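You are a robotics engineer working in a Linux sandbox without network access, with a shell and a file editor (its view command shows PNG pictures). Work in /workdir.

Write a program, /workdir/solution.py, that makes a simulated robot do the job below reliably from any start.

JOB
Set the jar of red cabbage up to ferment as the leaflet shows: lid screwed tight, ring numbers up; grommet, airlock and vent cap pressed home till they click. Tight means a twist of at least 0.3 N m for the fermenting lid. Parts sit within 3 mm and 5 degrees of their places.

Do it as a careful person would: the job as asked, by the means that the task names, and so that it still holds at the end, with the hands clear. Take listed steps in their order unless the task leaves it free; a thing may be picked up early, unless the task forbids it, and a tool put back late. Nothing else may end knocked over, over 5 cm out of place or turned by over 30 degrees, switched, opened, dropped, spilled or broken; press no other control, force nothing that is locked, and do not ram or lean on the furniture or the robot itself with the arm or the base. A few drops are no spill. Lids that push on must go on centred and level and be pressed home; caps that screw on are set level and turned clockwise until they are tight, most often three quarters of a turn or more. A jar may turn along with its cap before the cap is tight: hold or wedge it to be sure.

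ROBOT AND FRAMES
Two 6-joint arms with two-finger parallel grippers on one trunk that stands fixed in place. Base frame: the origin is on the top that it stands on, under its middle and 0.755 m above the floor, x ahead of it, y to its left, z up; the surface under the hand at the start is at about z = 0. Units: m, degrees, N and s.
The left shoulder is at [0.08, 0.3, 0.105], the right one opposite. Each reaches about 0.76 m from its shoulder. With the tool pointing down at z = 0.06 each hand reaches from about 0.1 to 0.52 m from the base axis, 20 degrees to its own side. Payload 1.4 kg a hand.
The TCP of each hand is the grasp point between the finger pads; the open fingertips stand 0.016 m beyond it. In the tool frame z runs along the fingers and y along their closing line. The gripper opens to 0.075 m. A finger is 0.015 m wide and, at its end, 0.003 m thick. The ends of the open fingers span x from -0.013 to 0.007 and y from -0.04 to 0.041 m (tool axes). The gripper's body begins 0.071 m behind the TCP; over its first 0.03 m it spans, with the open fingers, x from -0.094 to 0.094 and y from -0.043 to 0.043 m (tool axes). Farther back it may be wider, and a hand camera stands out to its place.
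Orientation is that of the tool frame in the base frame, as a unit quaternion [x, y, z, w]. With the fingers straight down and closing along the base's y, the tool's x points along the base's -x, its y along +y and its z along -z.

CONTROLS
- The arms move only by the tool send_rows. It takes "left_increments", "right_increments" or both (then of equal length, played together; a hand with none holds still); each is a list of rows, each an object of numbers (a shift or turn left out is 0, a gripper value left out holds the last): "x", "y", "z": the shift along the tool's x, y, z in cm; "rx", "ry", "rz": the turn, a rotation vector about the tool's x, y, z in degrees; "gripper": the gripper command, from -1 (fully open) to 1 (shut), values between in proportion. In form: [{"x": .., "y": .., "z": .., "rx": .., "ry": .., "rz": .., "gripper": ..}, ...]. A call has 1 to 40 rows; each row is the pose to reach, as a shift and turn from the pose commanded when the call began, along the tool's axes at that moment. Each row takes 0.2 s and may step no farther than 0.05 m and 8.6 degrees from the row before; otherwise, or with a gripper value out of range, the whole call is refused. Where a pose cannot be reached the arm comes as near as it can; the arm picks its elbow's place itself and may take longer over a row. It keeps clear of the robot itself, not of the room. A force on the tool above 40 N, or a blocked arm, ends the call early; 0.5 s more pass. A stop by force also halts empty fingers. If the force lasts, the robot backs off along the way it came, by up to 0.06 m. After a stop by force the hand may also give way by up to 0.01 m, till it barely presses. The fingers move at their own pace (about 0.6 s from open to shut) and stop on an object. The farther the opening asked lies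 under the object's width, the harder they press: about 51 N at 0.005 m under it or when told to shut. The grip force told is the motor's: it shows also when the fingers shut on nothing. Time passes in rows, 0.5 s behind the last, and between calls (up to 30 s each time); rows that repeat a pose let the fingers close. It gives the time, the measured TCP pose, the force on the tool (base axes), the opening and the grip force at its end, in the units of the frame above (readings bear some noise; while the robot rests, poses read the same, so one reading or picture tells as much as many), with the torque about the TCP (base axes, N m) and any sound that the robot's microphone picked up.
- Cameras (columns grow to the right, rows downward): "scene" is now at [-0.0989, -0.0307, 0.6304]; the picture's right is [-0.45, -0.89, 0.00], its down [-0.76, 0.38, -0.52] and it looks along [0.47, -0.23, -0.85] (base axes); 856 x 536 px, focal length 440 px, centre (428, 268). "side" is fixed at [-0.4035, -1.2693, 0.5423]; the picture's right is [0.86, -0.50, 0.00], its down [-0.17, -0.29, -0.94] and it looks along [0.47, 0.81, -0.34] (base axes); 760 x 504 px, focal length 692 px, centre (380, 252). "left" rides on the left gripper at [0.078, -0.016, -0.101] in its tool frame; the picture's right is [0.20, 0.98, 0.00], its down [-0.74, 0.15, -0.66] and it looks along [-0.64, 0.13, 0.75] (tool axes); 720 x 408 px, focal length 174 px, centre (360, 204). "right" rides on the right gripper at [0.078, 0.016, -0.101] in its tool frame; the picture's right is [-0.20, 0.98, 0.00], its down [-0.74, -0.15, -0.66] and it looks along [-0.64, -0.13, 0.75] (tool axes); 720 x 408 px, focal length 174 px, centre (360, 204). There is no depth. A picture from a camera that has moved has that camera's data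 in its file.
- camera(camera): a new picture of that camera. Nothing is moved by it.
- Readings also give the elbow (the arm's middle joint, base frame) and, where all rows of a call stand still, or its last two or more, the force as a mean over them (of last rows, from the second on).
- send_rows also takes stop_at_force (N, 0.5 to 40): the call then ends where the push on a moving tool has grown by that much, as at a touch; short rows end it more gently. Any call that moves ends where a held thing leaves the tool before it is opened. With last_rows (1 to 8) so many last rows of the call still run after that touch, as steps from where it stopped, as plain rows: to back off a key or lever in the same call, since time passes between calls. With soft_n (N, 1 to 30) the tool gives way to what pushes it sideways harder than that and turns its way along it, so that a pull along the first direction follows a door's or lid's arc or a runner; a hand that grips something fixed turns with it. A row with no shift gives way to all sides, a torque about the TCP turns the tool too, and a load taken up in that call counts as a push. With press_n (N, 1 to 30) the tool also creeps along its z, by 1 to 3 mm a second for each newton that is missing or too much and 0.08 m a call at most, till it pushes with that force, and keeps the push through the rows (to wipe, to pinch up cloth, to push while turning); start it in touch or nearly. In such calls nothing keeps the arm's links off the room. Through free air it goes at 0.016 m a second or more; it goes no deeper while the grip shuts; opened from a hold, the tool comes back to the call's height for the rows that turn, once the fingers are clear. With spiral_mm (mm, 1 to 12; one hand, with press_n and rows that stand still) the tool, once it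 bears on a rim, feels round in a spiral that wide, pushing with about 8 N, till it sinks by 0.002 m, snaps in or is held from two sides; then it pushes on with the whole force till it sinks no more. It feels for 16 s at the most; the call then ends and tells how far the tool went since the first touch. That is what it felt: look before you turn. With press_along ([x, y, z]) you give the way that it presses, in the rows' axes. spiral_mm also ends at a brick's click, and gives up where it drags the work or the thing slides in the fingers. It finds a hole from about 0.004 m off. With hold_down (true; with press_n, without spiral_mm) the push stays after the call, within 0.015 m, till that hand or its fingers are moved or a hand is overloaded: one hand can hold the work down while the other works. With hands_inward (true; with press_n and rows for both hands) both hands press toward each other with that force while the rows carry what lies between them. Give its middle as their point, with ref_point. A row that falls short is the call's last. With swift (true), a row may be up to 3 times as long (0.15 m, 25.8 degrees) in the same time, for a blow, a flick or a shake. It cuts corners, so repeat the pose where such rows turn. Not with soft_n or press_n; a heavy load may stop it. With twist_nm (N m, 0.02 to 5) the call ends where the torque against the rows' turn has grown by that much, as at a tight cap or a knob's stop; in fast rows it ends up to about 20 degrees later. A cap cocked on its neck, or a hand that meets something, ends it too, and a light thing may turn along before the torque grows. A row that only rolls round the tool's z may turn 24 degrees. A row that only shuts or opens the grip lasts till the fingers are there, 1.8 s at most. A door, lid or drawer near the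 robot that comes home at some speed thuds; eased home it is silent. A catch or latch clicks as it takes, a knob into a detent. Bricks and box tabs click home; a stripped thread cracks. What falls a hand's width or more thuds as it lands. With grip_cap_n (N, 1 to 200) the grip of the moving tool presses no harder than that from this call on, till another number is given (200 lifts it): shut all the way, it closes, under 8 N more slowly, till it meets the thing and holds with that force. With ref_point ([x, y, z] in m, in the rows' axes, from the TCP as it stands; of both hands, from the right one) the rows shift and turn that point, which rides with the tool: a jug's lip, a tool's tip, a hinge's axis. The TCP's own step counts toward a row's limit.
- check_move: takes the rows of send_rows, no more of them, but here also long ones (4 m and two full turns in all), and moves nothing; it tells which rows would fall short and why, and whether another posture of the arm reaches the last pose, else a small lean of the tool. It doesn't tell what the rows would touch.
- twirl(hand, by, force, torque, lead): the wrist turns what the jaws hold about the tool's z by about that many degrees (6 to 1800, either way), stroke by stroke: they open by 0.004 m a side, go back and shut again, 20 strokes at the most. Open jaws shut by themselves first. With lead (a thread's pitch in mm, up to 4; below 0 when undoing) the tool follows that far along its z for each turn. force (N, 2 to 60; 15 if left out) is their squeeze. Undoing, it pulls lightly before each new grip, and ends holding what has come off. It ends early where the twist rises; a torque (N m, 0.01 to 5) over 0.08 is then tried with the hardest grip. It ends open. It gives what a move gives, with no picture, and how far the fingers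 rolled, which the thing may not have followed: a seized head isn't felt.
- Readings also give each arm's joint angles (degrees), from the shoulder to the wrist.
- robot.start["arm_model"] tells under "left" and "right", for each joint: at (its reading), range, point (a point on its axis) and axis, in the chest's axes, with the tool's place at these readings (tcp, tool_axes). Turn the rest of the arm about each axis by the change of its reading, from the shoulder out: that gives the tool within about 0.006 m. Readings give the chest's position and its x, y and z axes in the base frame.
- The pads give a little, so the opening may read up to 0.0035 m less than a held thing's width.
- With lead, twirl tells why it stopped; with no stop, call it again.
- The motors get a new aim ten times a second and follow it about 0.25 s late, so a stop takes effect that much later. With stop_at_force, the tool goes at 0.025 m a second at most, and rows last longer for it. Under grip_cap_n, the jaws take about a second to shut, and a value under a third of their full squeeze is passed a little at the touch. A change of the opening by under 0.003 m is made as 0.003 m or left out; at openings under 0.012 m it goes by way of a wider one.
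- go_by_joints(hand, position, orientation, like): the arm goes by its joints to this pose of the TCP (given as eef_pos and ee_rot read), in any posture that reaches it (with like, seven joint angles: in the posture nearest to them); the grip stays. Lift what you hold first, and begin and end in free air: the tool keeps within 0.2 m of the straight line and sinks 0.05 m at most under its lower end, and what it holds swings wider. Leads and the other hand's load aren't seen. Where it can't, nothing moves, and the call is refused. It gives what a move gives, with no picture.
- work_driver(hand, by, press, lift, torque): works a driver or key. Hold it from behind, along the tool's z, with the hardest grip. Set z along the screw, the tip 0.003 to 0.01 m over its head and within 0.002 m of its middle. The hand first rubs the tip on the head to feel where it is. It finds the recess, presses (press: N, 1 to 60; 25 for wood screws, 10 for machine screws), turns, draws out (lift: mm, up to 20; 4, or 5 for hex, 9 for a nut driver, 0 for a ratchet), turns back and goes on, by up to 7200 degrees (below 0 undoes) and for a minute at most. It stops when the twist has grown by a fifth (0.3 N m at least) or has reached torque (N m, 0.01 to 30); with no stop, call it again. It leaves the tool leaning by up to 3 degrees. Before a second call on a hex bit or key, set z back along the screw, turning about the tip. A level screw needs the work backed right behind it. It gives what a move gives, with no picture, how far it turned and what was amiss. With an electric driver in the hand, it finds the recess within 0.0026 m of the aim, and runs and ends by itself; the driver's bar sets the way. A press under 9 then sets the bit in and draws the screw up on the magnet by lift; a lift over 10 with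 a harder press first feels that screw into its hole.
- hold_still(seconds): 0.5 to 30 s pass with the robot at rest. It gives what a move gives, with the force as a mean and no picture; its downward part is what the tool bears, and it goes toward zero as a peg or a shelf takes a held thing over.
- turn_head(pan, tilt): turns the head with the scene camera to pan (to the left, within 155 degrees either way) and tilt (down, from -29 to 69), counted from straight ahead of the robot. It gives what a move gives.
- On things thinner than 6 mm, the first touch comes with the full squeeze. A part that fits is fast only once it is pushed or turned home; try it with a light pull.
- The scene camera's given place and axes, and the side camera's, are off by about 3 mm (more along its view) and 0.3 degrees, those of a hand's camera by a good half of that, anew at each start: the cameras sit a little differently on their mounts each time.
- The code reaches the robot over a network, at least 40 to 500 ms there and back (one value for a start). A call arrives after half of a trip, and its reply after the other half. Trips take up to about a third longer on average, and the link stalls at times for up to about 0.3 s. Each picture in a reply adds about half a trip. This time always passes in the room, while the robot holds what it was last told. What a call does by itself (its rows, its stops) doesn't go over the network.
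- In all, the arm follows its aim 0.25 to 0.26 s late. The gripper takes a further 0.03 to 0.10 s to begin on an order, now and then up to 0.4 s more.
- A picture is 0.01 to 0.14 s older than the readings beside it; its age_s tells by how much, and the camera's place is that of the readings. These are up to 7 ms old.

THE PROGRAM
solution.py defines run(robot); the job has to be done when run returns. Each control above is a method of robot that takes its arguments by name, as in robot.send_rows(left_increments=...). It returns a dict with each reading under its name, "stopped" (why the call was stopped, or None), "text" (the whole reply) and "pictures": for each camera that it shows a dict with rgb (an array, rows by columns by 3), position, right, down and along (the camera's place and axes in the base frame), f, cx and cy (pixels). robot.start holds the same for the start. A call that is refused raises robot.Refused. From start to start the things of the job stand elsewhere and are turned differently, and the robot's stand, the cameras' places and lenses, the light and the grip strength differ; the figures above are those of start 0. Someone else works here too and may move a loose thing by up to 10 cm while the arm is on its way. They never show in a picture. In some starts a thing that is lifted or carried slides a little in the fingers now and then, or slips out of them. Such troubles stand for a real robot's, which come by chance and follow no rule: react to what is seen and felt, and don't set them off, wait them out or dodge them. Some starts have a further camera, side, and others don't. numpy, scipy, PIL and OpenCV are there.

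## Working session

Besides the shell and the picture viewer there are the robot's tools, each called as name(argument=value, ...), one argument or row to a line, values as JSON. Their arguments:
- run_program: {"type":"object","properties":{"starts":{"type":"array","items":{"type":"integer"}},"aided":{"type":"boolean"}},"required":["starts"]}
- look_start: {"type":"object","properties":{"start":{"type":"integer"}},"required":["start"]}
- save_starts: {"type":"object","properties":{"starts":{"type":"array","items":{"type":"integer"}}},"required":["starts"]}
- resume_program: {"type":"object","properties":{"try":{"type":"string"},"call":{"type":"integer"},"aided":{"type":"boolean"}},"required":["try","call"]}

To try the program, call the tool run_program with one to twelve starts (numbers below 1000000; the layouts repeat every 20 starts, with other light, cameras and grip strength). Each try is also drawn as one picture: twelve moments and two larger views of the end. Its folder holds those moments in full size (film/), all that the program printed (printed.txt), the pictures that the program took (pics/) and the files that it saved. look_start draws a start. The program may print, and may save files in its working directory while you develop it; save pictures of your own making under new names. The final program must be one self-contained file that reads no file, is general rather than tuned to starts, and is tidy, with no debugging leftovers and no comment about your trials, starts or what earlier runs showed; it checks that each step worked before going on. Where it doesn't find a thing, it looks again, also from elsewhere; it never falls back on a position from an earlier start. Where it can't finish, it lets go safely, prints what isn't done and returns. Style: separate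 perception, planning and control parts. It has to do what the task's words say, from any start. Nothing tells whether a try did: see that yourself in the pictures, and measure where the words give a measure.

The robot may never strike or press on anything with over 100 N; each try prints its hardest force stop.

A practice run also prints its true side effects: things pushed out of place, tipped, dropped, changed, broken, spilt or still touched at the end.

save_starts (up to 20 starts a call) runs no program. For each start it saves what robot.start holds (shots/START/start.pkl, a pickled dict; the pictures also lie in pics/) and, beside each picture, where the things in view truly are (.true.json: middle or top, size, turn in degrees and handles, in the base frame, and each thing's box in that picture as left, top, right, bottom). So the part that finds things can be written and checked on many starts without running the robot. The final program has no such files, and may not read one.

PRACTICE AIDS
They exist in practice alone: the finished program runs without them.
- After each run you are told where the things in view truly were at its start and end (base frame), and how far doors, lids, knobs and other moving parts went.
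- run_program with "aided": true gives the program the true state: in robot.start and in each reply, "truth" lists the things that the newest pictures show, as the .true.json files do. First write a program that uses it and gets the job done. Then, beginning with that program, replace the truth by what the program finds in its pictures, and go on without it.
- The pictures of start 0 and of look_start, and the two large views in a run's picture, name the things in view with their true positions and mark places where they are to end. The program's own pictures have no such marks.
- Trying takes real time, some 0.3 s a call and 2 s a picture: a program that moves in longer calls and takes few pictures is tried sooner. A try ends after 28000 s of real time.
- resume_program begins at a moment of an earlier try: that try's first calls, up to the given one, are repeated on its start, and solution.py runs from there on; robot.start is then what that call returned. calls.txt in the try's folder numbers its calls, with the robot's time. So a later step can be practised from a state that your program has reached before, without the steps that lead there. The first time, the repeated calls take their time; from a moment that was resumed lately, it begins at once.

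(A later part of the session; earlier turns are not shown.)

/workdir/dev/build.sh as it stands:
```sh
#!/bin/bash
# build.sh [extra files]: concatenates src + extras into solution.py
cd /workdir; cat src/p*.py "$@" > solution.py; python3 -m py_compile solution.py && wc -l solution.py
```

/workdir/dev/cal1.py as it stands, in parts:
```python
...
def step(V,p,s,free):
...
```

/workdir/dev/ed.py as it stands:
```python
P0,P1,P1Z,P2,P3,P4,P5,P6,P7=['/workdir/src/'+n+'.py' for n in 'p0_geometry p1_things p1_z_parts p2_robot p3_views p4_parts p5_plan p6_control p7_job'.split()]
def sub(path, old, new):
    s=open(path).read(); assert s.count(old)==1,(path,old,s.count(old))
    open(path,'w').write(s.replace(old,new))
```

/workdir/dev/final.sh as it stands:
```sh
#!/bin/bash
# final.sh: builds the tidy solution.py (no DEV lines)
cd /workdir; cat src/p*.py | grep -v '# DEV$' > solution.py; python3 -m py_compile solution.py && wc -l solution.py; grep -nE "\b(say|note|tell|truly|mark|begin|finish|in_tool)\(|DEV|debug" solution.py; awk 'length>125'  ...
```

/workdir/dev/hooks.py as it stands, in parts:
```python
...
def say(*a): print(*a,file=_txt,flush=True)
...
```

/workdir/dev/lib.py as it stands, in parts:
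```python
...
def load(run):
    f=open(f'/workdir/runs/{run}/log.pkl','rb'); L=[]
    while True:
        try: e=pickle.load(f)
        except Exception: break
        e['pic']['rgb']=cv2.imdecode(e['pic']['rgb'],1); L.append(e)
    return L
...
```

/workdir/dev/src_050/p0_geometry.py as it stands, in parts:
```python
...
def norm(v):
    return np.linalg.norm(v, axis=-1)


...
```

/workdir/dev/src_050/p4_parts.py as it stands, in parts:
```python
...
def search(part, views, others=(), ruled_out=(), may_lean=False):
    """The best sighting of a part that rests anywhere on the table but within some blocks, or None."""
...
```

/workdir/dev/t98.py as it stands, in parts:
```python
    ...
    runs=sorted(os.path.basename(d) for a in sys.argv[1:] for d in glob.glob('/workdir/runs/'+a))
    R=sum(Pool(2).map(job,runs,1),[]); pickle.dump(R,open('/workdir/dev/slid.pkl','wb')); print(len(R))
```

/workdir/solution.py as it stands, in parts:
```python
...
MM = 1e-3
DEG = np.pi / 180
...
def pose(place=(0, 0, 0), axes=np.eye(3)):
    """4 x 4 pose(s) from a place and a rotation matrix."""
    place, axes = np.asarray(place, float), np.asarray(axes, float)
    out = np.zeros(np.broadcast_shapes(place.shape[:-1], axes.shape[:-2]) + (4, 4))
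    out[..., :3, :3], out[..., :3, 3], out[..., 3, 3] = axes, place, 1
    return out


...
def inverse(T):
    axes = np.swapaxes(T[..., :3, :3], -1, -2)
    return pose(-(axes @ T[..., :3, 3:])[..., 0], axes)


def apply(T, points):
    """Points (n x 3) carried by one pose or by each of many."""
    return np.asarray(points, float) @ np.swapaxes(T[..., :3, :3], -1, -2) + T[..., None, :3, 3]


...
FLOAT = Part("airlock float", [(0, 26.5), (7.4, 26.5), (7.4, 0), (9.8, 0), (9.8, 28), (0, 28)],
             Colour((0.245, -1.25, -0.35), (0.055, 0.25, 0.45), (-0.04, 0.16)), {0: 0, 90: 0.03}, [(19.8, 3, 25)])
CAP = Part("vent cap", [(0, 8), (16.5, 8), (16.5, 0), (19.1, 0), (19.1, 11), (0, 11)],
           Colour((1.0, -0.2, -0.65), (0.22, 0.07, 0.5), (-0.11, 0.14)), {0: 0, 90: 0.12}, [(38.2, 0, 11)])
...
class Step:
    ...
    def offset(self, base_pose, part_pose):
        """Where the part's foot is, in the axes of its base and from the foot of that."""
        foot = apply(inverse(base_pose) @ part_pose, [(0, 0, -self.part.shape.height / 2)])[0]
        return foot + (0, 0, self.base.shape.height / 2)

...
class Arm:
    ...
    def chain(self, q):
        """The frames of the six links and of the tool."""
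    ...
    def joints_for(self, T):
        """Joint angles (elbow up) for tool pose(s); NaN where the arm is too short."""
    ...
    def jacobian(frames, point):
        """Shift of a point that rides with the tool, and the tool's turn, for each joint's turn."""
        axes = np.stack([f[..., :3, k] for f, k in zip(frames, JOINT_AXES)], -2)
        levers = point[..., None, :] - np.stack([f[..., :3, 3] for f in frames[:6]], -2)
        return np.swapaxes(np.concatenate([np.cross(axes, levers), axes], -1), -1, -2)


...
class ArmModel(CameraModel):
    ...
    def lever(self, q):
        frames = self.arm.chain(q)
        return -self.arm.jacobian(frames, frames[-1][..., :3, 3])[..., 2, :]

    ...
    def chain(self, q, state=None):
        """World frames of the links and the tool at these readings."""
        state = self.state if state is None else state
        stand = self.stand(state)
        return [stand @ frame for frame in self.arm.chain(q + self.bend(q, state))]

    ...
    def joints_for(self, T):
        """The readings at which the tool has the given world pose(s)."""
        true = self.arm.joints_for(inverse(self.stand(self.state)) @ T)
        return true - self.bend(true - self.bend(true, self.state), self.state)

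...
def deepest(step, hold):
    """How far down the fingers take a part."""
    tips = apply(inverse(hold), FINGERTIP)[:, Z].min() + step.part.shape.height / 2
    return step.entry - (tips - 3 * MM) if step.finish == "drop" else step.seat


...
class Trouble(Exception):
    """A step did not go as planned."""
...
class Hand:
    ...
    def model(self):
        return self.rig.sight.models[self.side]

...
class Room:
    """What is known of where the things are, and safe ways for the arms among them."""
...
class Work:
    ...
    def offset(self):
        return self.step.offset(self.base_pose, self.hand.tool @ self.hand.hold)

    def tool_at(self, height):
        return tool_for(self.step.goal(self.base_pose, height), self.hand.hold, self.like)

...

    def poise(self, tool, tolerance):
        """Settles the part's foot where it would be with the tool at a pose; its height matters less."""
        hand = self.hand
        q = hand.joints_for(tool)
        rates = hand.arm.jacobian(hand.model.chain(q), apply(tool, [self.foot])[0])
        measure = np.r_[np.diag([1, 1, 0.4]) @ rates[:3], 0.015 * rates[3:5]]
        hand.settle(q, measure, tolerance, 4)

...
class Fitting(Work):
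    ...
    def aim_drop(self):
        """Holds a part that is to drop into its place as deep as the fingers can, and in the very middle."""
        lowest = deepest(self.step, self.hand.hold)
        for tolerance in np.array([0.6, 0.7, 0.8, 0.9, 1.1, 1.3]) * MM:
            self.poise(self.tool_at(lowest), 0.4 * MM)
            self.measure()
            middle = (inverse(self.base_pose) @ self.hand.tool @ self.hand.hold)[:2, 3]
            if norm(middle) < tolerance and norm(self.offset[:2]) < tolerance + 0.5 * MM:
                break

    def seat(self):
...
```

```bash
cd /workdir; export OMP_NUM_THREADS=1 OPENBLAS_NUM_THREADS=1; cat > dev/t100.py <<'EOF'
import pickle,glob,re,numpy as np
np.set_printoptions(linewidth=200,precision=1,suppress=True)
rows=[]
for d in sorted(glob.glob('/workdir/runs/0[345][0-9]_*')):
    if int(d.split('/')[-1][:3])<36: continue
    try: txt=open(d+'/log.txt').read()
    except: continue
    if '== airlock float' not in txt or 'FINAL' not in txt: continue
    sec=txt.split('== airlock float')[1].split('\n== ')[0]
    fits=[]
    with open(d+'/fits.pkl','rb') as f:
        while True:
            try: fits.append(pickle.load(f))
            except EOFError: break
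    m=[x for x in fits if x['tag']=='airlock float' and x['label']=='measure']
    if not m: continue
    T=m[-1]['parts'][0][1]; A=[p[1] for p in m[-1]['parts'] if p[0]=='airlock']
    if not A: continue
    a=(A[0]@[0,0,.03,1])[:2]*1e3
    top=(T@[0,0,.0125,1])[:2]*1e3; mid=T[:2,3]*1e3; foot=(T@[0,0,-.014,1])[:2]*1e3
    s=re.findall(r'ended \[ *(\S+) +(\S+)',sec)
    fin=re.search(r'FINAL airlock float true \[ *(\S+) +(\S+)',txt)
    tr=re.findall(r'measure .*true \[ *(\S+) +(\S+) +\S+\] tilt (\d+)',sec)[-1]
    g=re.findall(r'grasp direct (\w+) lean (\S+)',sec)
    n=len(m)
    if not s: continue
    s=np.array(s[-1],float); fin=np.array(fin.groups(),float); tr=np.array(tr,float)
    print(d.split('/')[-1],g[-1] if g else '',n,'foot',foot,'mid',mid,'top',top,'air',a,'| sunk',s,'true rel',tr,'fin',fin)
    rows.append(np.r_[foot,mid,top,s,tr[:2],fin,g[-1][0]=='right' if g else 0])
R=np.array(rows)
for name,c in(('foot',0),('mid',2),('top',4),('true rel',8)):
    for tn,t in(('sunk',6),('fin',10)):
        for arm in(0,1):
            e=(R[:,t:t+2]-R[:,c:c+2])[R[:,12]==arm]; print(name,tn,'right' if arm else 'left',np.round(e.mean(0),2).tolist(),np.round(e.std(0),2).tolist())
e=R[:,10:12]-R[:,6:8]; print('fin-sunk',e.mean(0).tolist(),e.std(0).tolist())
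EOF
python3 dev/t100.py; grep -n "def sunk_float" -A32 src/p4_parts.py; grep -n "def deepest" -A14 src/p5_plan.py
```

```text
039_start140 ('right', '30') 5 foot [0.2 0.2] mid [0.4 0.4] top [0.6 0.6] air [-0.4  0.3] | sunk [-0.8  0.8] true rel [0. 1. 3.] fin [-1.  1.]
039_start141 ('left', '44') 4 foot [-0.3 -0.2] mid [-0.1 -0.4] top [-0.  -0.5] air [0.2 0.1] | sunk [-0.4 -0.4] true rel [0. 0. 1.] fin [0. 0.]
039_start142 ('right', '44') 5 foot [-0.5  0.3] mid [-0.3  0.3] top [-0.   0.3] air [0.3 0.2] | sunk [ 0.4 -0.4] true rel [0. 0. 0.] fin [0. 0.]
039_start143 ('right', '36') 5 foot [ 0.  -0.7] mid [-0.1 -0.6] top [-0.1 -0.5] air [-0.3  0.4] | sunk [-0.  -0.8] true rel [0. 0. 1.] fin [0. 0.]
039_start144 ('right', '44') 5 foot [-0.4 -0.4] mid [-0.1 -0.1] top [0.1 0.1] air [ 0.6 -0.2] | sunk [ 0.4 -1.2] true rel [0. 0. 0.] fin [ 0. -1.]
039_start145 ('right', '36') 5 foot [0.2 0.4] mid [0.1 0.5] top [-0.1  0.6] air [0.  0.6] | sunk [ 0.4 -0. ] true rel [1. 1. 2.] fin [1. 0.]
039_start146 ('left', '44') 5 foot [ 0.3 -0.1] mid [ 0.4 -0.3] top [ 0.5 -0.5] air [0.5 0. ] | sunk [ 0.8 -0. ] true rel [1. 0. 1.] fin [1. 0.]
039_start147 ('right', '36') 8 foot [0.2 0.5] mid [ 0.5 -0.1] top [ 0.7 -0.6] air [-0.3  0.4] | sunk [ 1.6 -1.6] true rel [1. 0. 4.] fin [ 2. -2.]
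039_start148 ('left', '44') 5 foot [-0.2  0.9] mid [0.1 0.4] top [ 0.5 -0.1] air [0.2 0. ] | sunk [ 0.8 -0.4] true rel [0. 1. 2.] fin [1. 0.]
039_start149 ('left', '44') 4 foot [-0.8 -0.4] mid [-0.3 -0.3] top [ 0.2 -0.3] air [0.7 0.4] | sunk [ 0.4 -0.4] true rel [1. 1. 1.] fin [1. 0.]
039_start150 ('right', '44') 4 foot [ 0.3 -0.7] mid [ 0.3 -0.3] top [0.3 0.1] air [0.2 0.2] | sunk [ 0.4 -0.4] true rel [ 1. -1.  1.] fin [1. 0.]
039_start151 ('right', '36') 5 foot [0.1 0.4] mid [0.1 0.3] top [0.  0.3] air [-0.3  0.8] | sunk [-0.   0.4] true rel [0. 1. 0.] fin [1. 1.]
040_start152 ('left', '110') 7 foot [-0.2  0.4] mid [-0.1  0.1] top [ 0.  -0.1] air [ 0.1 -0.3] | sunk [-0. -0.] true rel [1. 0. 1.] fin [1. 0.]
040_start153 ('right', '36') 4 foot [ 0.6 -0.6] mid [ 0.4 -0.3] top [0.2 0. ] air [-0.1  0.4] | sunk [-0.   0.4] true rel [1. 0. 1.] fin [1. 0.]
040_start154 ('left', '44') 4 foot [-0.4  0.2] mid [-0. -0.] top [ 0.3 -0.3] air [ 0.2 -0.1] | sunk [0.4 0.4] true rel [0. 0. 1.] fin [0. 0.]
040_start155 ('right', '36') 4 foot [0.4 0.1] mid [0.4 0.4] top [0.5 0.6] air [0.2 0.7] | sunk [1.2 1.2] true rel [0. 2. 3.] fin [1. 2.]
040_start156 ('left', '95') 5 foot [ 0.3 -0.1] mid [ 0.4 -0.3] top [ 0.6 -0.5] air [ 0.2 -0. ] | sunk [ 0.4 -0. ] true rel [0. 0. 1.] fin [1. 0.]
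040_start157 ('right', '44') 5 foot [ 0.4 -0.1] mid [0.1 0. ] top [-0.1  0.1] air [0.1 0.4] | sunk [0.4 1.2] true rel [0. 1. 3.] fin [0. 2.]
040_start159 ('right', '36') 4 foot [-0.3 -0.3] mid [-0.2 -0.1] top [-0.1  0.1] air [-0.5  0.1] | sunk [-0.  -0.4] true rel [0. 0. 1.] fin [0. 0.]
040_start166 ('left', '44') 5 foot [-0.2  0.3] mid [0.  0.2] top [0.3 0. ] air [0.5 0.2] | sunk [ 0.4 -0. ] true rel [0. 1. 2.] fin [0. 0.]
040_start167 ('right', '36') 4 foot [ 0. -0.] mid [ 0.1 -0. ] top [ 0.1 -0. ] air [-0.2  0.4] | sunk [0.4 0.4] true rel [0. 0. 1.] fin [1. 0.]
040_start172 ('left', '95') 5 foot [0.5 0.2] mid [0.6 0.2] top [0.7 0.3] air [ 0.1 -0.2] | sunk [0.4 1.6] true rel [0. 0. 3.] fin [0. 1.]
040_start176 ('left', '95') 7 foot [ 0.  -0.1] mid [ 0.1 -0.4] top [ 0.3 -0.8] air [0.2 0. ] | sunk [-0.4 -1.6] true rel [0. 0. 1.] fin [0. 0.]
042_start163 ('right', '36') 5 foot [-0.  0.] mid [-0.1 -0.2] top [-0.1 -0.3] air [-0.   0.6] | sunk [-0. -0.] true rel [0. 0. 1.] fin [0. 0.]
042_start164 ('right', '44') 4 foot [-0.5  0. ] mid [-0.2  0.2] top [0.1 0.4] air [0.1 0. ] | sunk [ 0.4 -0. ] true rel [0. 1. 1.] fin [0. 1.]
042_start178 ('right', '44') 4 foot [-0.  -0.1] mid [ 0.1 -0.2] top [ 0.1 -0.3] air [0.4 0.3] | sunk [ 0.8 -0. ] true rel [0. 1. 1.] fin [1. 1.]
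042_start183 ('right', '36') 6 foot [0.1 0.3] mid [0.2 0.4] top [0.3 0.5] air [0.  0.9] | sunk [ 1.2 -0. ] true rel [1. 0. 1.] fin [1. 0.]
042_start184 ('right', '44') 4 foot [-0.5  0.1] mid [-0.3  0.2] top [-0.2  0.2] air [-0.1  0.4] | sunk [-0.   0.8] true rel [0. 1. 1.] fin [0. 2.]
042_start187 ('right', '36') 4 foot [ 0.1 -0.5] mid [-0.1 -0.1] top [-0.3  0.2] air [-0.1  0.2] | sunk [ 0.4 -0. ] true rel [0. 1. 1.] fin [0. 1.]
042_start198 ('right', '44') 5 foot [-0.5 -0.4] mid [-0.6 -0.3] top [-0.6 -0.2] air [0.3 0.4] | sunk [-0.4 -0. ] true rel [0. 0. 2.] fin [0. 0.]
042_start207 ('right', '36') 6 foot [0.3 0.1] mid [ 0.6 -0.3] top [ 0.9 -0.7] air [0.1 0.4] | sunk [ 0.8 -0. ] true rel [1. 0. 0.] fin [1. 1.]
050_start351 ('right', '36') 5 foot [-0.  -0.2] mid [-0.   0.1] top [-0.   0.4] air [-0.   0.6] | sunk [0.4 0.4] true rel [1. 1. 1.] fin [0. 1.]
050_start441 ('left', '44') 4 foot [0.1 0.4] mid [-0.2  0.2] top [-0.4  0. ] air [ 0.3 -0. ] | sunk [-0.8 -0.4] true rel [0. 1. 2.] fin [0. 0.]
050_start443 ('right', '36') 7 foot [ 0.2 -0.1] mid [0.3 0.6] top [0.4 1.2] air [-0.1  0.2] | sunk [0.8 2.4] true rel [1. 1. 4.] fin [1. 3.]
050_start445 ('right', '36') 5 foot [0.  0.4] mid [0.1 0.4] top [0.2 0.4] air [-0.1  0.2] | sunk [0.8 0.8] true rel [0. 1. 3.] fin [1. 2.]
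050_start447 ('right', '36') 6 foot [0.1 0.3] mid [0.1 0.5] top [0.2 0.7] air [-0.5  0.1] | sunk [-0.4  0.4] true rel [0. 1. 1.] fin [0. 1.]
050_start450 ('right', '44') 4 foot [0.1 0.1] mid [0.2 0.3] top [0.2 0.4] air [0.4 0.3] | sunk [0.4 0.4] true rel [1. 1. 0.] fin [0. 1.]
050_start453 ('right', '36') 4 foot [0.  0.3] mid [-0.   0.6] top [-0.1  0.8] air [-0.1  0.5] | sunk [-0.   1.6] true rel [0. 1. 2.] fin [1. 2.]
050_start454 ('left', '44') 4 foot [-0.1  0.1] mid [ 0.3 -0. ] top [ 0.6 -0.2] air [ 0.2 -0.4] | sunk [ 1.2 -0. ] true rel [0. 0. 1.] fin [ 1. -1.]
050_start456 ('left', '95') 4 foot [-0.1 -0.2] mid [-0.1 -0.6] top [-0.2 -0.9] air [ 0.5 -0.2] | sunk [-0.4 -0.4] true rel [ 0. -1.  2.] fin [0. 0.]
050_start457 ('right', '44') 4 foot [ 0.1 -0. ] mid [0.3 0.3] top [0.4 0.5] air [0.2 0.6] | sunk [0.8 1.2] true rel [1. 1. 2.] fin [1. 1.]
050_start459 ('right', '36') 7 foot [0.5 0.5] mid [0.3 0.8] top [0.2 1.1] air [0.2 0.6] | sunk [0.8 2.4] true rel [1. 2. 3.] fin [1. 3.]
050_start484 ('right', '44') 4 foot [-0.7 -0.5] mid [-0.4 -0.2] top [-0.2  0.1] air [ 0.4 -0.1] | sunk [-0.  -0.8] true rel [ 0. -1.  0.] fin [ 0. -1.]
foot sunk left [0.3, -0.23] [0.64, 0.7]
foot sunk right [0.36, 0.33] [0.5, 0.85]
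foot fin left [0.55, -0.11] [0.61, 0.51]
foot fin right [0.49, 0.76] [0.54, 1.07]
mid sunk left [0.12, -0.02] [0.47, 0.6]
mid sunk right [0.3, 0.19] [0.45, 0.72]
mid fin left [0.37, 0.1] [0.51, 0.44]
mid fin right [0.43, 0.62] [0.53, 0.97]
top sunk left [-0.04, 0.17] [0.34, 0.52]
top sunk right [0.25, 0.07] [0.45, 0.65]
top fin left [0.2, 0.29] [0.47, 0.42]
top fin right [0.37, 0.5] [0.56, 0.92]
true rel sunk left [-0.02, -0.35] [0.63, 0.92]
true rel sunk right [0.01, -0.26] [0.5, 0.64]
true rel fin left [0.23, -0.23] [0.42, 0.7]
true rel fin right [0.13, 0.17] [0.56, 0.73]
fin-sunk [0.16279069767441856, 0.33488372093023255] [0.44041378841919315, 0.5347825991369232]
205:def sunk_float(views):
206-    """The pose of the float, if it shows pale yellow through the airlock's wall near its place."""
207-    T = home(FLOAT)
208-    steps = np.transpose(grid(*[np.arange(-4, 4.1, 0.4) * MM] * 2, np.arange(-3, 3.1, 0.75) * MM))
209-    falls = []
210-    for view in views:
211-        points, runs, outs, outer = FLOAT.shape.outline(T, view.eye)
212-        used = outer & view.sees(points) & (points[:, Z] > T[Z, 3] - 6 * MM)
213-        if used.any():
214-            smooth = cv2.GaussianBlur(view.image, (0, 0), 0.7) + 6
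215-            yellow = np.log(smooth[..., :2].mean(-1) / smooth[..., 2])
216-            band = view.across(points[used], runs[used], outs[used])[1] * MM * view.focal / view.depth(T[:3, 3])
217-            at = view.project(points[used] + steps[:, None])
218-            falls.append(np.clip(view.sample(yellow, at - band) - view.sample(yellow, at + band), -0.1, 0.15))
219-    score = np.hstack(falls).mean(1) if falls else np.zeros(len(steps))
220-    say("    sunk float %.3f" % score.max(), steps[score.argmax()] / MM)  # DEV
221-    return pose(steps[score.argmax()]) @ T if score.max() > 0.035 else None
222-
223-
224-def toppled(shape, T, inset):
225-    """The pose near T in which a shape lies still on the board, on the table or across the board's edge.
226-    Where it is nearly in balance, its tilt is left as it is."""
227-    axis, centre = T[:3, Z], apply(T, [shape.centre_of_mass])[0]
228-    hinge = unit(np.cross(UP, axis))
229-    if abs(axis[Z]) > np.cos(35 * DEG):
230-        hinge = np.eye(3)[1 - (np.abs(centre[:2]) - BOARD_HALF).argmax()]
231-    outward = np.cross(hinge, UP)
232-    tilt, changes = np.round(np.arctan2(axis @ outward, axis[Z]) / DEG) * DEG, np.arange(-12, 13) * DEG
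233-    for _ in range(3):
234-        poses = pose(centre, np.c_[outward, hinge, UP]) @ turn(Y, tilt + changes) @ pose(-shape.centre_of_mass)
235-        points = apply(poses, shape.surface)
236-        lifts = (ground(points, inset) - points[..., Z]).max(1)
237-        best = (lifts + 0.13 * shape.radius * np.abs(changes)).argmin()
311:def deepest(step, hold):
312-    """How far down the fingers take a part."""
313-    tips = apply(inverse(hold), FINGERTIP)[:, Z].min() + step.part.shape.height / 2
314-    return step.entry - (tips - 3 * MM) if step.finish == "drop" else step.seat
315-
316-
317-def clockwise_runs(able):
318-    """For each of the turns, how many of the next ones clockwise are possible."""
319-    runs = np.zeros(len(able))
320-    for _ in range(len(able)):
321-        runs = np.where(able, np.roll(runs, 1) + 1, 0)
322-    return runs
323-
324-
325-def strength(model, tools, point):
```

```bash
cd /workdir; export OMP_NUM_THREADS=1 OPENBLAS_NUM_THREADS=1; cat >> dev/t100.py <<'EOF'
print('----')
for tn,y in(('sunk',R[:,6:8]),('fin',R[:,10:12]),('both',(R[:,6:8]+R[:,10:12])/2)):
    mid=R[:,2:4]; tl=(R[:,4:6]-R[:,0:2])/26.5
    for k in(-14,0,12.5,20,28,36,45,60):
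        e=y-(mid+k*tl); print(tn,k,np.round(e.mean(0),2).tolist(),np.round(e.std(0),2).tolist(),'max %.1f'%np.linalg.norm(e-e.mean(0),axis=1).max())
EOF
python3 dev/t100.py | sed -n '/----/,$p'; grep -h "resume at" runs/050_start{443,459,453,445}/log.txt runs/039_start147/log.txt runs/040_start{155,157}/log.txt | grep float
```

```text
----
sunk -14 [0.34, 0.16] [0.55, 0.85] max 2.5
sunk 0 [0.25, 0.13] [0.46, 0.69] max 1.8
sunk 12.5 [0.16, 0.1] [0.44, 0.62] max 1.6
sunk 20 [0.11, 0.08] [0.45, 0.62] max 1.7
sunk 28 [0.05, 0.06] [0.48, 0.65] max 1.8
sunk 36 [-0.0, 0.05] [0.53, 0.72] max 1.9
sunk 45 [-0.07, 0.03] [0.61, 0.83] max 2.1
sunk 60 [-0.17, -0.01] [0.75, 1.04] max 2.4
fin -14 [0.51, 0.49] [0.57, 1.02] max 3.2
fin 0 [0.41, 0.46] [0.53, 0.88] max 2.6
fin 12.5 [0.32, 0.43] [0.54, 0.8] max 2.0
fin 20 [0.27, 0.42] [0.57, 0.79] max 2.1
fin 28 [0.21, 0.4] [0.61, 0.81] max 2.2
fin 36 [0.16, 0.38] [0.67, 0.86] max 2.3
fin 45 [0.1, 0.36] [0.75, 0.94] max 2.4
fin 60 [-0.01, 0.33] [0.89, 1.12] max 3.0
both -14 [0.42, 0.33] [0.51, 0.9] max 2.9
both 0 [0.33, 0.3] [0.44, 0.74] max 2.2
both 12.5 [0.24, 0.27] [0.44, 0.67] max 1.8
both 20 [0.19, 0.25] [0.46, 0.66] max 1.9
both 28 [0.13, 0.23] [0.51, 0.69] max 2.0
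both 36 [0.08, 0.21] [0.57, 0.75] max 2.1
both 45 [0.01, 0.19] [0.64, 0.84] max 2.2
both 60 [-0.09, 0.16] [0.8, 1.05] max 2.7
== airlock float t=994 resume at 497 cpu 138
== airlock float t=602 resume at 362 cpu 94
== airlock float t=654 resume at 378 cpu 85
== airlock float t=828 resume at 387 cpu 107
== airlock float t=647 resume at 393 cpu 80
== airlock float t=783 resume at 436 cpu 76
== airlock float t=641 resume at 395 cpu 77
```

```bash
cd /workdir; cat > /tmp/ed1.py <<'EOF'
import sys; sys.path.insert(0,'/workdir/dev')
from ed import *
sub(P7,'''    def poise(self, tool, tolerance):
        """Settles the part's foot where it would be with the tool at a pose; its height matters less."""
        hand = self.hand
        q = hand.joints_for(tool)
        rates = hand.arm.jacobian(hand.model.chain(q), apply(tool, [self.foot])[0])
        measure = np.r_[np.diag([1, 1, 0.4]) @ rates[:3], 0.015 * rates[3:5]]
''','''    def poise(self, tool, tolerance, point=None, lever=15 * MM):
        """Settles the part's foot, or another point of the tool frame, where it would be with the tool at a pose.
        Its height matters less, and a tilt as much as it moves the end of the lever."""
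        hand = self.hand
        q = hand.joints_for(tool)
        rates = hand.arm.jacobian(hand.model.chain(q), apply(tool, [self.foot if point is None else point])[0])
        measure = np.r_[np.diag([1, 1, 0.4]) @ rates[:3], lever * rates[3:5]]
''')
sub(P7,'''        """Holds a part that is to drop into its place as deep as the fingers can, and in the very middle."""
        lowest = deepest(self.step, self.hand.hold)
        for tolerance in np.array([0.6, 0.7, 0.8, 0.9, 1.1, 1.3]) * MM:
            self.poise(self.tool_at(lowest), 0.4 * MM)
            self.measure()
            middle = (inverse(self.base_pose) @ self.hand.tool @ self.hand.hold)[:2, 3]
            if norm(middle) < tolerance and norm(self.offset[:2]) < tolerance + 0.5 * MM:
                break
''','''        """Holds a part that is to drop into its place as deep as the fingers can, upright and with its top,
        from which it will hang, in the very middle."""
        hand, lowest = self.hand, deepest(self.step, self.hand.hold)
        top = [(0, 0, self.part.shape.height / 2)]
        for tolerance in np.linspace(0.5, 1.2, 8) * MM:
            self.poise(self.tool_at(lowest), 0.5 * MM, apply(hand.hold, top)[0], 35 * MM)
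            self.measure()
            T = inverse(self.base_pose) @ hand.tool @ hand.hold
            say("  top", apply(T, top)[0] / MM, "lean", T[:2, Z] / DEG)  # DEV
            if max(norm(apply(T, top)[0, :2]), 22 * MM * norm(T[:2, Z])) < tolerance:
                break
''')
EOF
python3 /tmp/ed1.py; cat > dev/e_float.py <<'EOF'


_mark=mark
def mark(step):
    if step.part is CAP: raise Trouble('stop before the cap')
    _mark(step)
Room.empty_hands_all=Room.empty_hands
def _eh(self):
    if FLOAT in self.placed: return
    self.empty_hands_all()
Room.empty_hands=_eh
EOF
dev/build.sh dev/hooks.py dev/e_float.py
```

```text
3206 solution.py
```

resume_program(
  try="050_start443",
  call=497,
  aided=true,
)

```text
start 443: the program ran to its end; ended at 1077 s after 59 calls; force stops 0; side effects: none; picture: runs/051_start443/film.png
truly, at the start (base frame, m): press plate middle [0.278, 0.068, 0.033], turned -64.0 degrees; stoneware weight middle [0.401, 0.103, 0.028], turned -86.0 degrees; day counter ring middle [0.184, -0.242, 0.017], turned -108.0 degrees; airlock float middle [0.324, -0.245, 0.026], turned -108.0 degrees; fermenting lid middle [0.199, 0.187, 0.037], turned -85.0 degrees; grommet middle [0.315, -0.173, 0.021], turned -90.0 degrees; airlock middle [0.413, -0.305, 0.028], turned -59.0 degrees; vent cap middle [0.346, -0.32, 0.018], turned 99.0 degrees; jar of red cabbage middle [0.3, -0.07, 0.075], turned -90.0 degrees; candlestick middle [0.645, 0.319, 0.07], turned -73.0 degrees; dinner candle middle [0.645, 0.32, 0.238], turned 111.0 degrees; fermenting board middle [0.3, -0.07, 0.019], turned -90.0 degrees; candlestick middle [0.649, 0.474, 0.07], turned -83.0 degrees; dinner candle middle [0.649, 0.475, 0.238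], turned 101.0 degrees; leaflet middle [0.665, 0.0, 0.133], turned -90.0 degrees
truly, at the end (base frame, m): press plate middle [0.3, -0.07, 0.113], turned -63.0 degrees; stoneware weight middle [0.3, -0.07, 0.111], turned -108.0 degrees; day counter ring middle [0.301, -0.07, 0.164], turned -11.0 degrees; airlock float middle [0.301, -0.07, 0.212], turned -76.0 degrees; fermenting lid middle [0.3, -0.07, 0.146], turned 129.0 degrees; grommet middle [0.3, -0.07, 0.171], turned -155.0 degrees; airlock middle [0.3, -0.07, 0.203], turned -97.0 degrees; vent cap middle [0.346, -0.32, 0.018], turned 99.0 degrees; jar of red cabbage middle [0.3, -0.07, 0.075], turned -94.0 degrees; fermenting board middle [0.3, -0.07, 0.019], turned -90.0 degrees; leaflet middle [0.665, 0.0, 0.133], turned -90.0 degrees
truly, parts that move: serving turntable turns from 0 (shut) to 360 (open) degrees: -0 at the start, -0 to -0 on the way, -0 at the end
Not done: vent cap (stop before the cap)
```

resume_program(
  try="050_start459",
  call=362,
  aided=true,
)

```text
start 459: the program ran to its end; ended at 663 s after 51 calls; force stops 0; side effects: none; picture: runs/052_start459/film.png
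truly, at the start (base frame, m): press plate middle [0.138, 0.196, 0.033], turned -178.0 degrees; stoneware weight middle [0.269, 0.087, 0.028], turned -64.0 degrees; day counter ring middle [0.351, -0.123, 0.017], turned 90.0 degrees; airlock float middle [0.383, -0.058, 0.014], turned 93.0 degrees; fermenting lid middle [0.25, 0.225, 0.037], turned -90.0 degrees; grommet middle [0.159, -0.256, 0.021], turned 77.0 degrees; airlock middle [0.343, -0.304, 0.028], turned -14.0 degrees; vent cap middle [0.224, -0.343, 0.013], turned -175.0 degrees; candlestick middle [0.631, 0.366, 0.07], turned -107.0 degrees; dinner candle middle [0.631, 0.367, 0.238], turned 78.0 degrees; jar of red cabbage middle [0.25, -0.02, 0.075], turned -90.0 degrees; leaflet middle [0.615, 0.05, 0.133], turned -90.0 degrees; serving turntable middle [0.591, -0.541, 0.022], turned to -0.0 degrees (shut 0.0, open 360.0); fermenting board middle [0.25, -0.02, 0.019], turned -90.0 degrees; candlestick middle [0.655, 0.513, 0.07], turned -88.0 degrees; dinner candle middle [0.654, 0.515, 0.238], turned 96.0 degrees
truly, at the end (base frame, m): press plate middle [0.251, -0.019, 0.113], turned 109.0 degrees; stoneware weight middle [0.251, -0.019, 0.111], turned -28.0 degrees; day counter ring middle [0.25, -0.02, 0.164], turned 100.0 degrees; airlock float middle [0.252, -0.019, 0.212], turned 70.0 degrees; fermenting lid middle [0.251, -0.02, 0.146], turned 62.0 degrees; grommet middle [0.251, -0.02, 0.171], turned 132.0 degrees; airlock middle [0.251, -0.02, 0.203], turned 166.0 degrees; vent cap middle [0.224, -0.343, 0.013], turned -175.0 degrees; jar of red cabbage middle [0.251, -0.02, 0.075], turned -92.0 degrees; fermenting board middle [0.25, -0.02, 0.019], turned -90.0 degrees; leaflet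 middle [0.615, 0.05, 0.133], turned -90.0 degrees
truly, parts that move: serving turntable turns from 0 (shut) to 360 (open) degrees: -0 at the start, -0 to -0 on the way, -0 at the end
Not done: vent cap (stop before the cap)
```

```bash
cd /workdir; for d in runs/05[1-9]_*; do echo $d; grep -E "poised|  top|measure|ended|TROUBLE|resumed" $d/log.txt | cut -c1-170; done; for s in 445 453 459; do grep "== airlock float" runs/050_start$s/log.txt; done
```

```text
runs/051_start443
resumed 994.3_0.3112_0.2914 /workdir/runs/050_start443/state_994.3_0.3110_0.2913.pkl
  measure c514 pics [3, 4] float q0.83 (m0.81 s0.84 sh1.4) at [  2.6   4.1 283.3] tilt 1.6 | true [  3.   4. 283.] tilt 3 moved [0.43 0.63 1.52 1.2  0.22]
  poised [ 0.37 -0.22 -0.56 -0.06 -0.1 ]
  measure c517 pics [5, 6] float q0.83 (m0.81 s0.85 sh1.4) at [ -0.5   0.1 259.9] tilt 0.9 | true [ -1.   0. 259.] tilt 1 moved [ 0.26  1.23 -0.43  1.61  0.26]
  poised [ 0.15 -0.23 -0.3  -0.01 -0.19]
  measure c521 pics [7, 8] float q0.71 (m0.74 s0.85 sh0.8) at [ -0.9  -0.  246.8] tilt 0.4 | true [ -1.   0. 247.] tilt 1 moved [-0.4   0.29 -0.88  0.08 -0.59]
  poised [-0.43 -0.23  0.06  0.03 -0.45]
  measure c527 pics [9, 10] float q0.70 (m0.70 s0.96 sh0.7) at [ -0.6   0.9 242.9] tilt 0.6 | true [  0.   1. 243.] tilt 1 moved [-0.1   0.65 -0.32  0.09 -0.42]
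  top [-0.47  0.79 53.87] lean [ 0.52 -0.28]
  poised [-0.68 -1.35  0.02  0.28 -0.11]
  measure c533 pics [11, 12] float q0.73 (m0.72 s0.98 sh0.7) at [  1.6   0.1 243. ] tilt 0.2 | true [  2.   0. 244.] tilt 1 moved [-0.12 -1.04  0.29  0.05 -0.19]
  top [ 1.61  0.17 54.05] lean [0.05 0.24]
  poised [ 0.21  0.12 -0.63  0.06 -0.04]
  measure c539 pics [13, 14] float q0.74 (m0.73 s0.96 sh0.7) at [ -1.3   0.9 244.4] tilt 0.1 | true [ -1.   1. 245.] tilt 1 moved [-0.1   1.18 -0.1   0.08 -0.18]
  top [-1.25  0.91 55.36] lean [ 0.03 -0.08]
  poised [-0.69  0.6  -0.45  0.3   0.13]
  measure c545 pics [15, 16] float q0.70 (m0.72 s0.95 sh0.6) at [  1.2  -1.1 244.6] tilt 0.6 | true [  1.  -1. 245.] tilt 1 moved [ 0.18 -0.19  0.18 -0.06  0.02]
  top [ 1.11 -0.96 55.57] lean [-0.25  0.58]
  poised [-0.55  0.11 -0.82 -0.02 -0.2 ]
  measure c551 pics [17, 18] float q0.72 (m0.73 s0.91 sh0.7) at [  0.2   0.1 245. ] tilt 0.3 | true [  0.   0. 245.] tilt 1 moved [ 0.04 -0.17  0.07  0.   -0.01]
  top [ 0.31  0.09 55.98] lean [0.31 0.  ]
  ended [0.4 0.4 0. ] tilt 0.0 fast True
runs/052_start459
resumed 601.8_0.3006_0.2482 /workdir/runs/050_start459/state_601.8_0.3006_0.2480.pkl
  measure c379 pics [3, 4] float q0.85 (m0.85 s0.85 sh1.5) at [  2.2   0.6 285.9] tilt 2.1 | true [  3.   2. 286.] tilt 1 moved [-0.47 -1.74  2.37  1.87  0.6 ]
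  poised [ 0.78 -0.05  0.59  0.05 -0.08]
  measure c383 pics [5, 6] float q0.80 (m0.74 s0.84 sh1.4) at [ -0.9   0.7 257.3] tilt 2.6 | true [  0.   1. 257.] tilt 2 moved [ 0.25  0.31 -0.15 -0.65  0.09]
  poised [0.25 0.46 0.55 0.51 0.46]
  measure c390 pics [7, 8] float q0.61 (m0.59 s0.79 sh0.7) at [ -2.    0.6 245.5] tilt 0.7 | true [ -1.   1. 245.] tilt 1 moved [-0.22  0.88 -0.65 -0.23  0.21]
  poised [ 0.07  0.28  0.29  0.7  -0.43]
  measure c396 pics [9, 10] float q0.58 (m0.62 s0.82 sh0.6) at [  0.1  -1.1 241.7] tilt 1.0 | true [  1.   0. 242.] tilt 2 moved [-0.11 -0.19 -0.31 -0.06 -0.24]
  top [ 0.23 -0.9  52.68] lean [0.53 0.88]
  poised [ 0.28  0.42  0.27  0.51 -0.31]
  measure c402 pics [11, 12] float q0.58 (m0.63 s0.79 sh0.6) at [  0.   -0.9 241.9] tilt 0.7 | true [  1.   0. 242.] tilt 2 moved [ 0.04 -0.59  0.02 -0.06 -0.27]
  top [ 0.1  -0.75 52.88] lean [0.25 0.61]
  poised [-0.3   0.07  0.38  0.26 -0.25]
  measure c408 pics [13, 14] float q0.56 (m0.65 s0.77 sh0.6) at [  0.1   0.  241.6] tilt 0.4 | true [  1.   1. 242.] tilt 2 moved [ 0.05  0.04  0.13 -0.11 -0.13]
  top [ 0.13  0.1  52.58] lean [0.22 0.36]
  ended [0.8 0.4 0. ] tilt 0.0 fast True
== airlock float t=828 resume at 387 cpu 107
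== airlock float t=654 resume at 378 cpu 85
== airlock float t=602 resume at 362 cpu 94
```

```bash
cd /workdir; dev/final.sh; cp solution.py dev/final_053.py; rm -rf dev/src_053; cp -r src dev/src_053; python3 -m pyflakes solution.py 2>/dev/null | head; diff dev/final_043.py solution.py | grep -c '^[<>]'
```

```text
3050 solution.py
0
143
```

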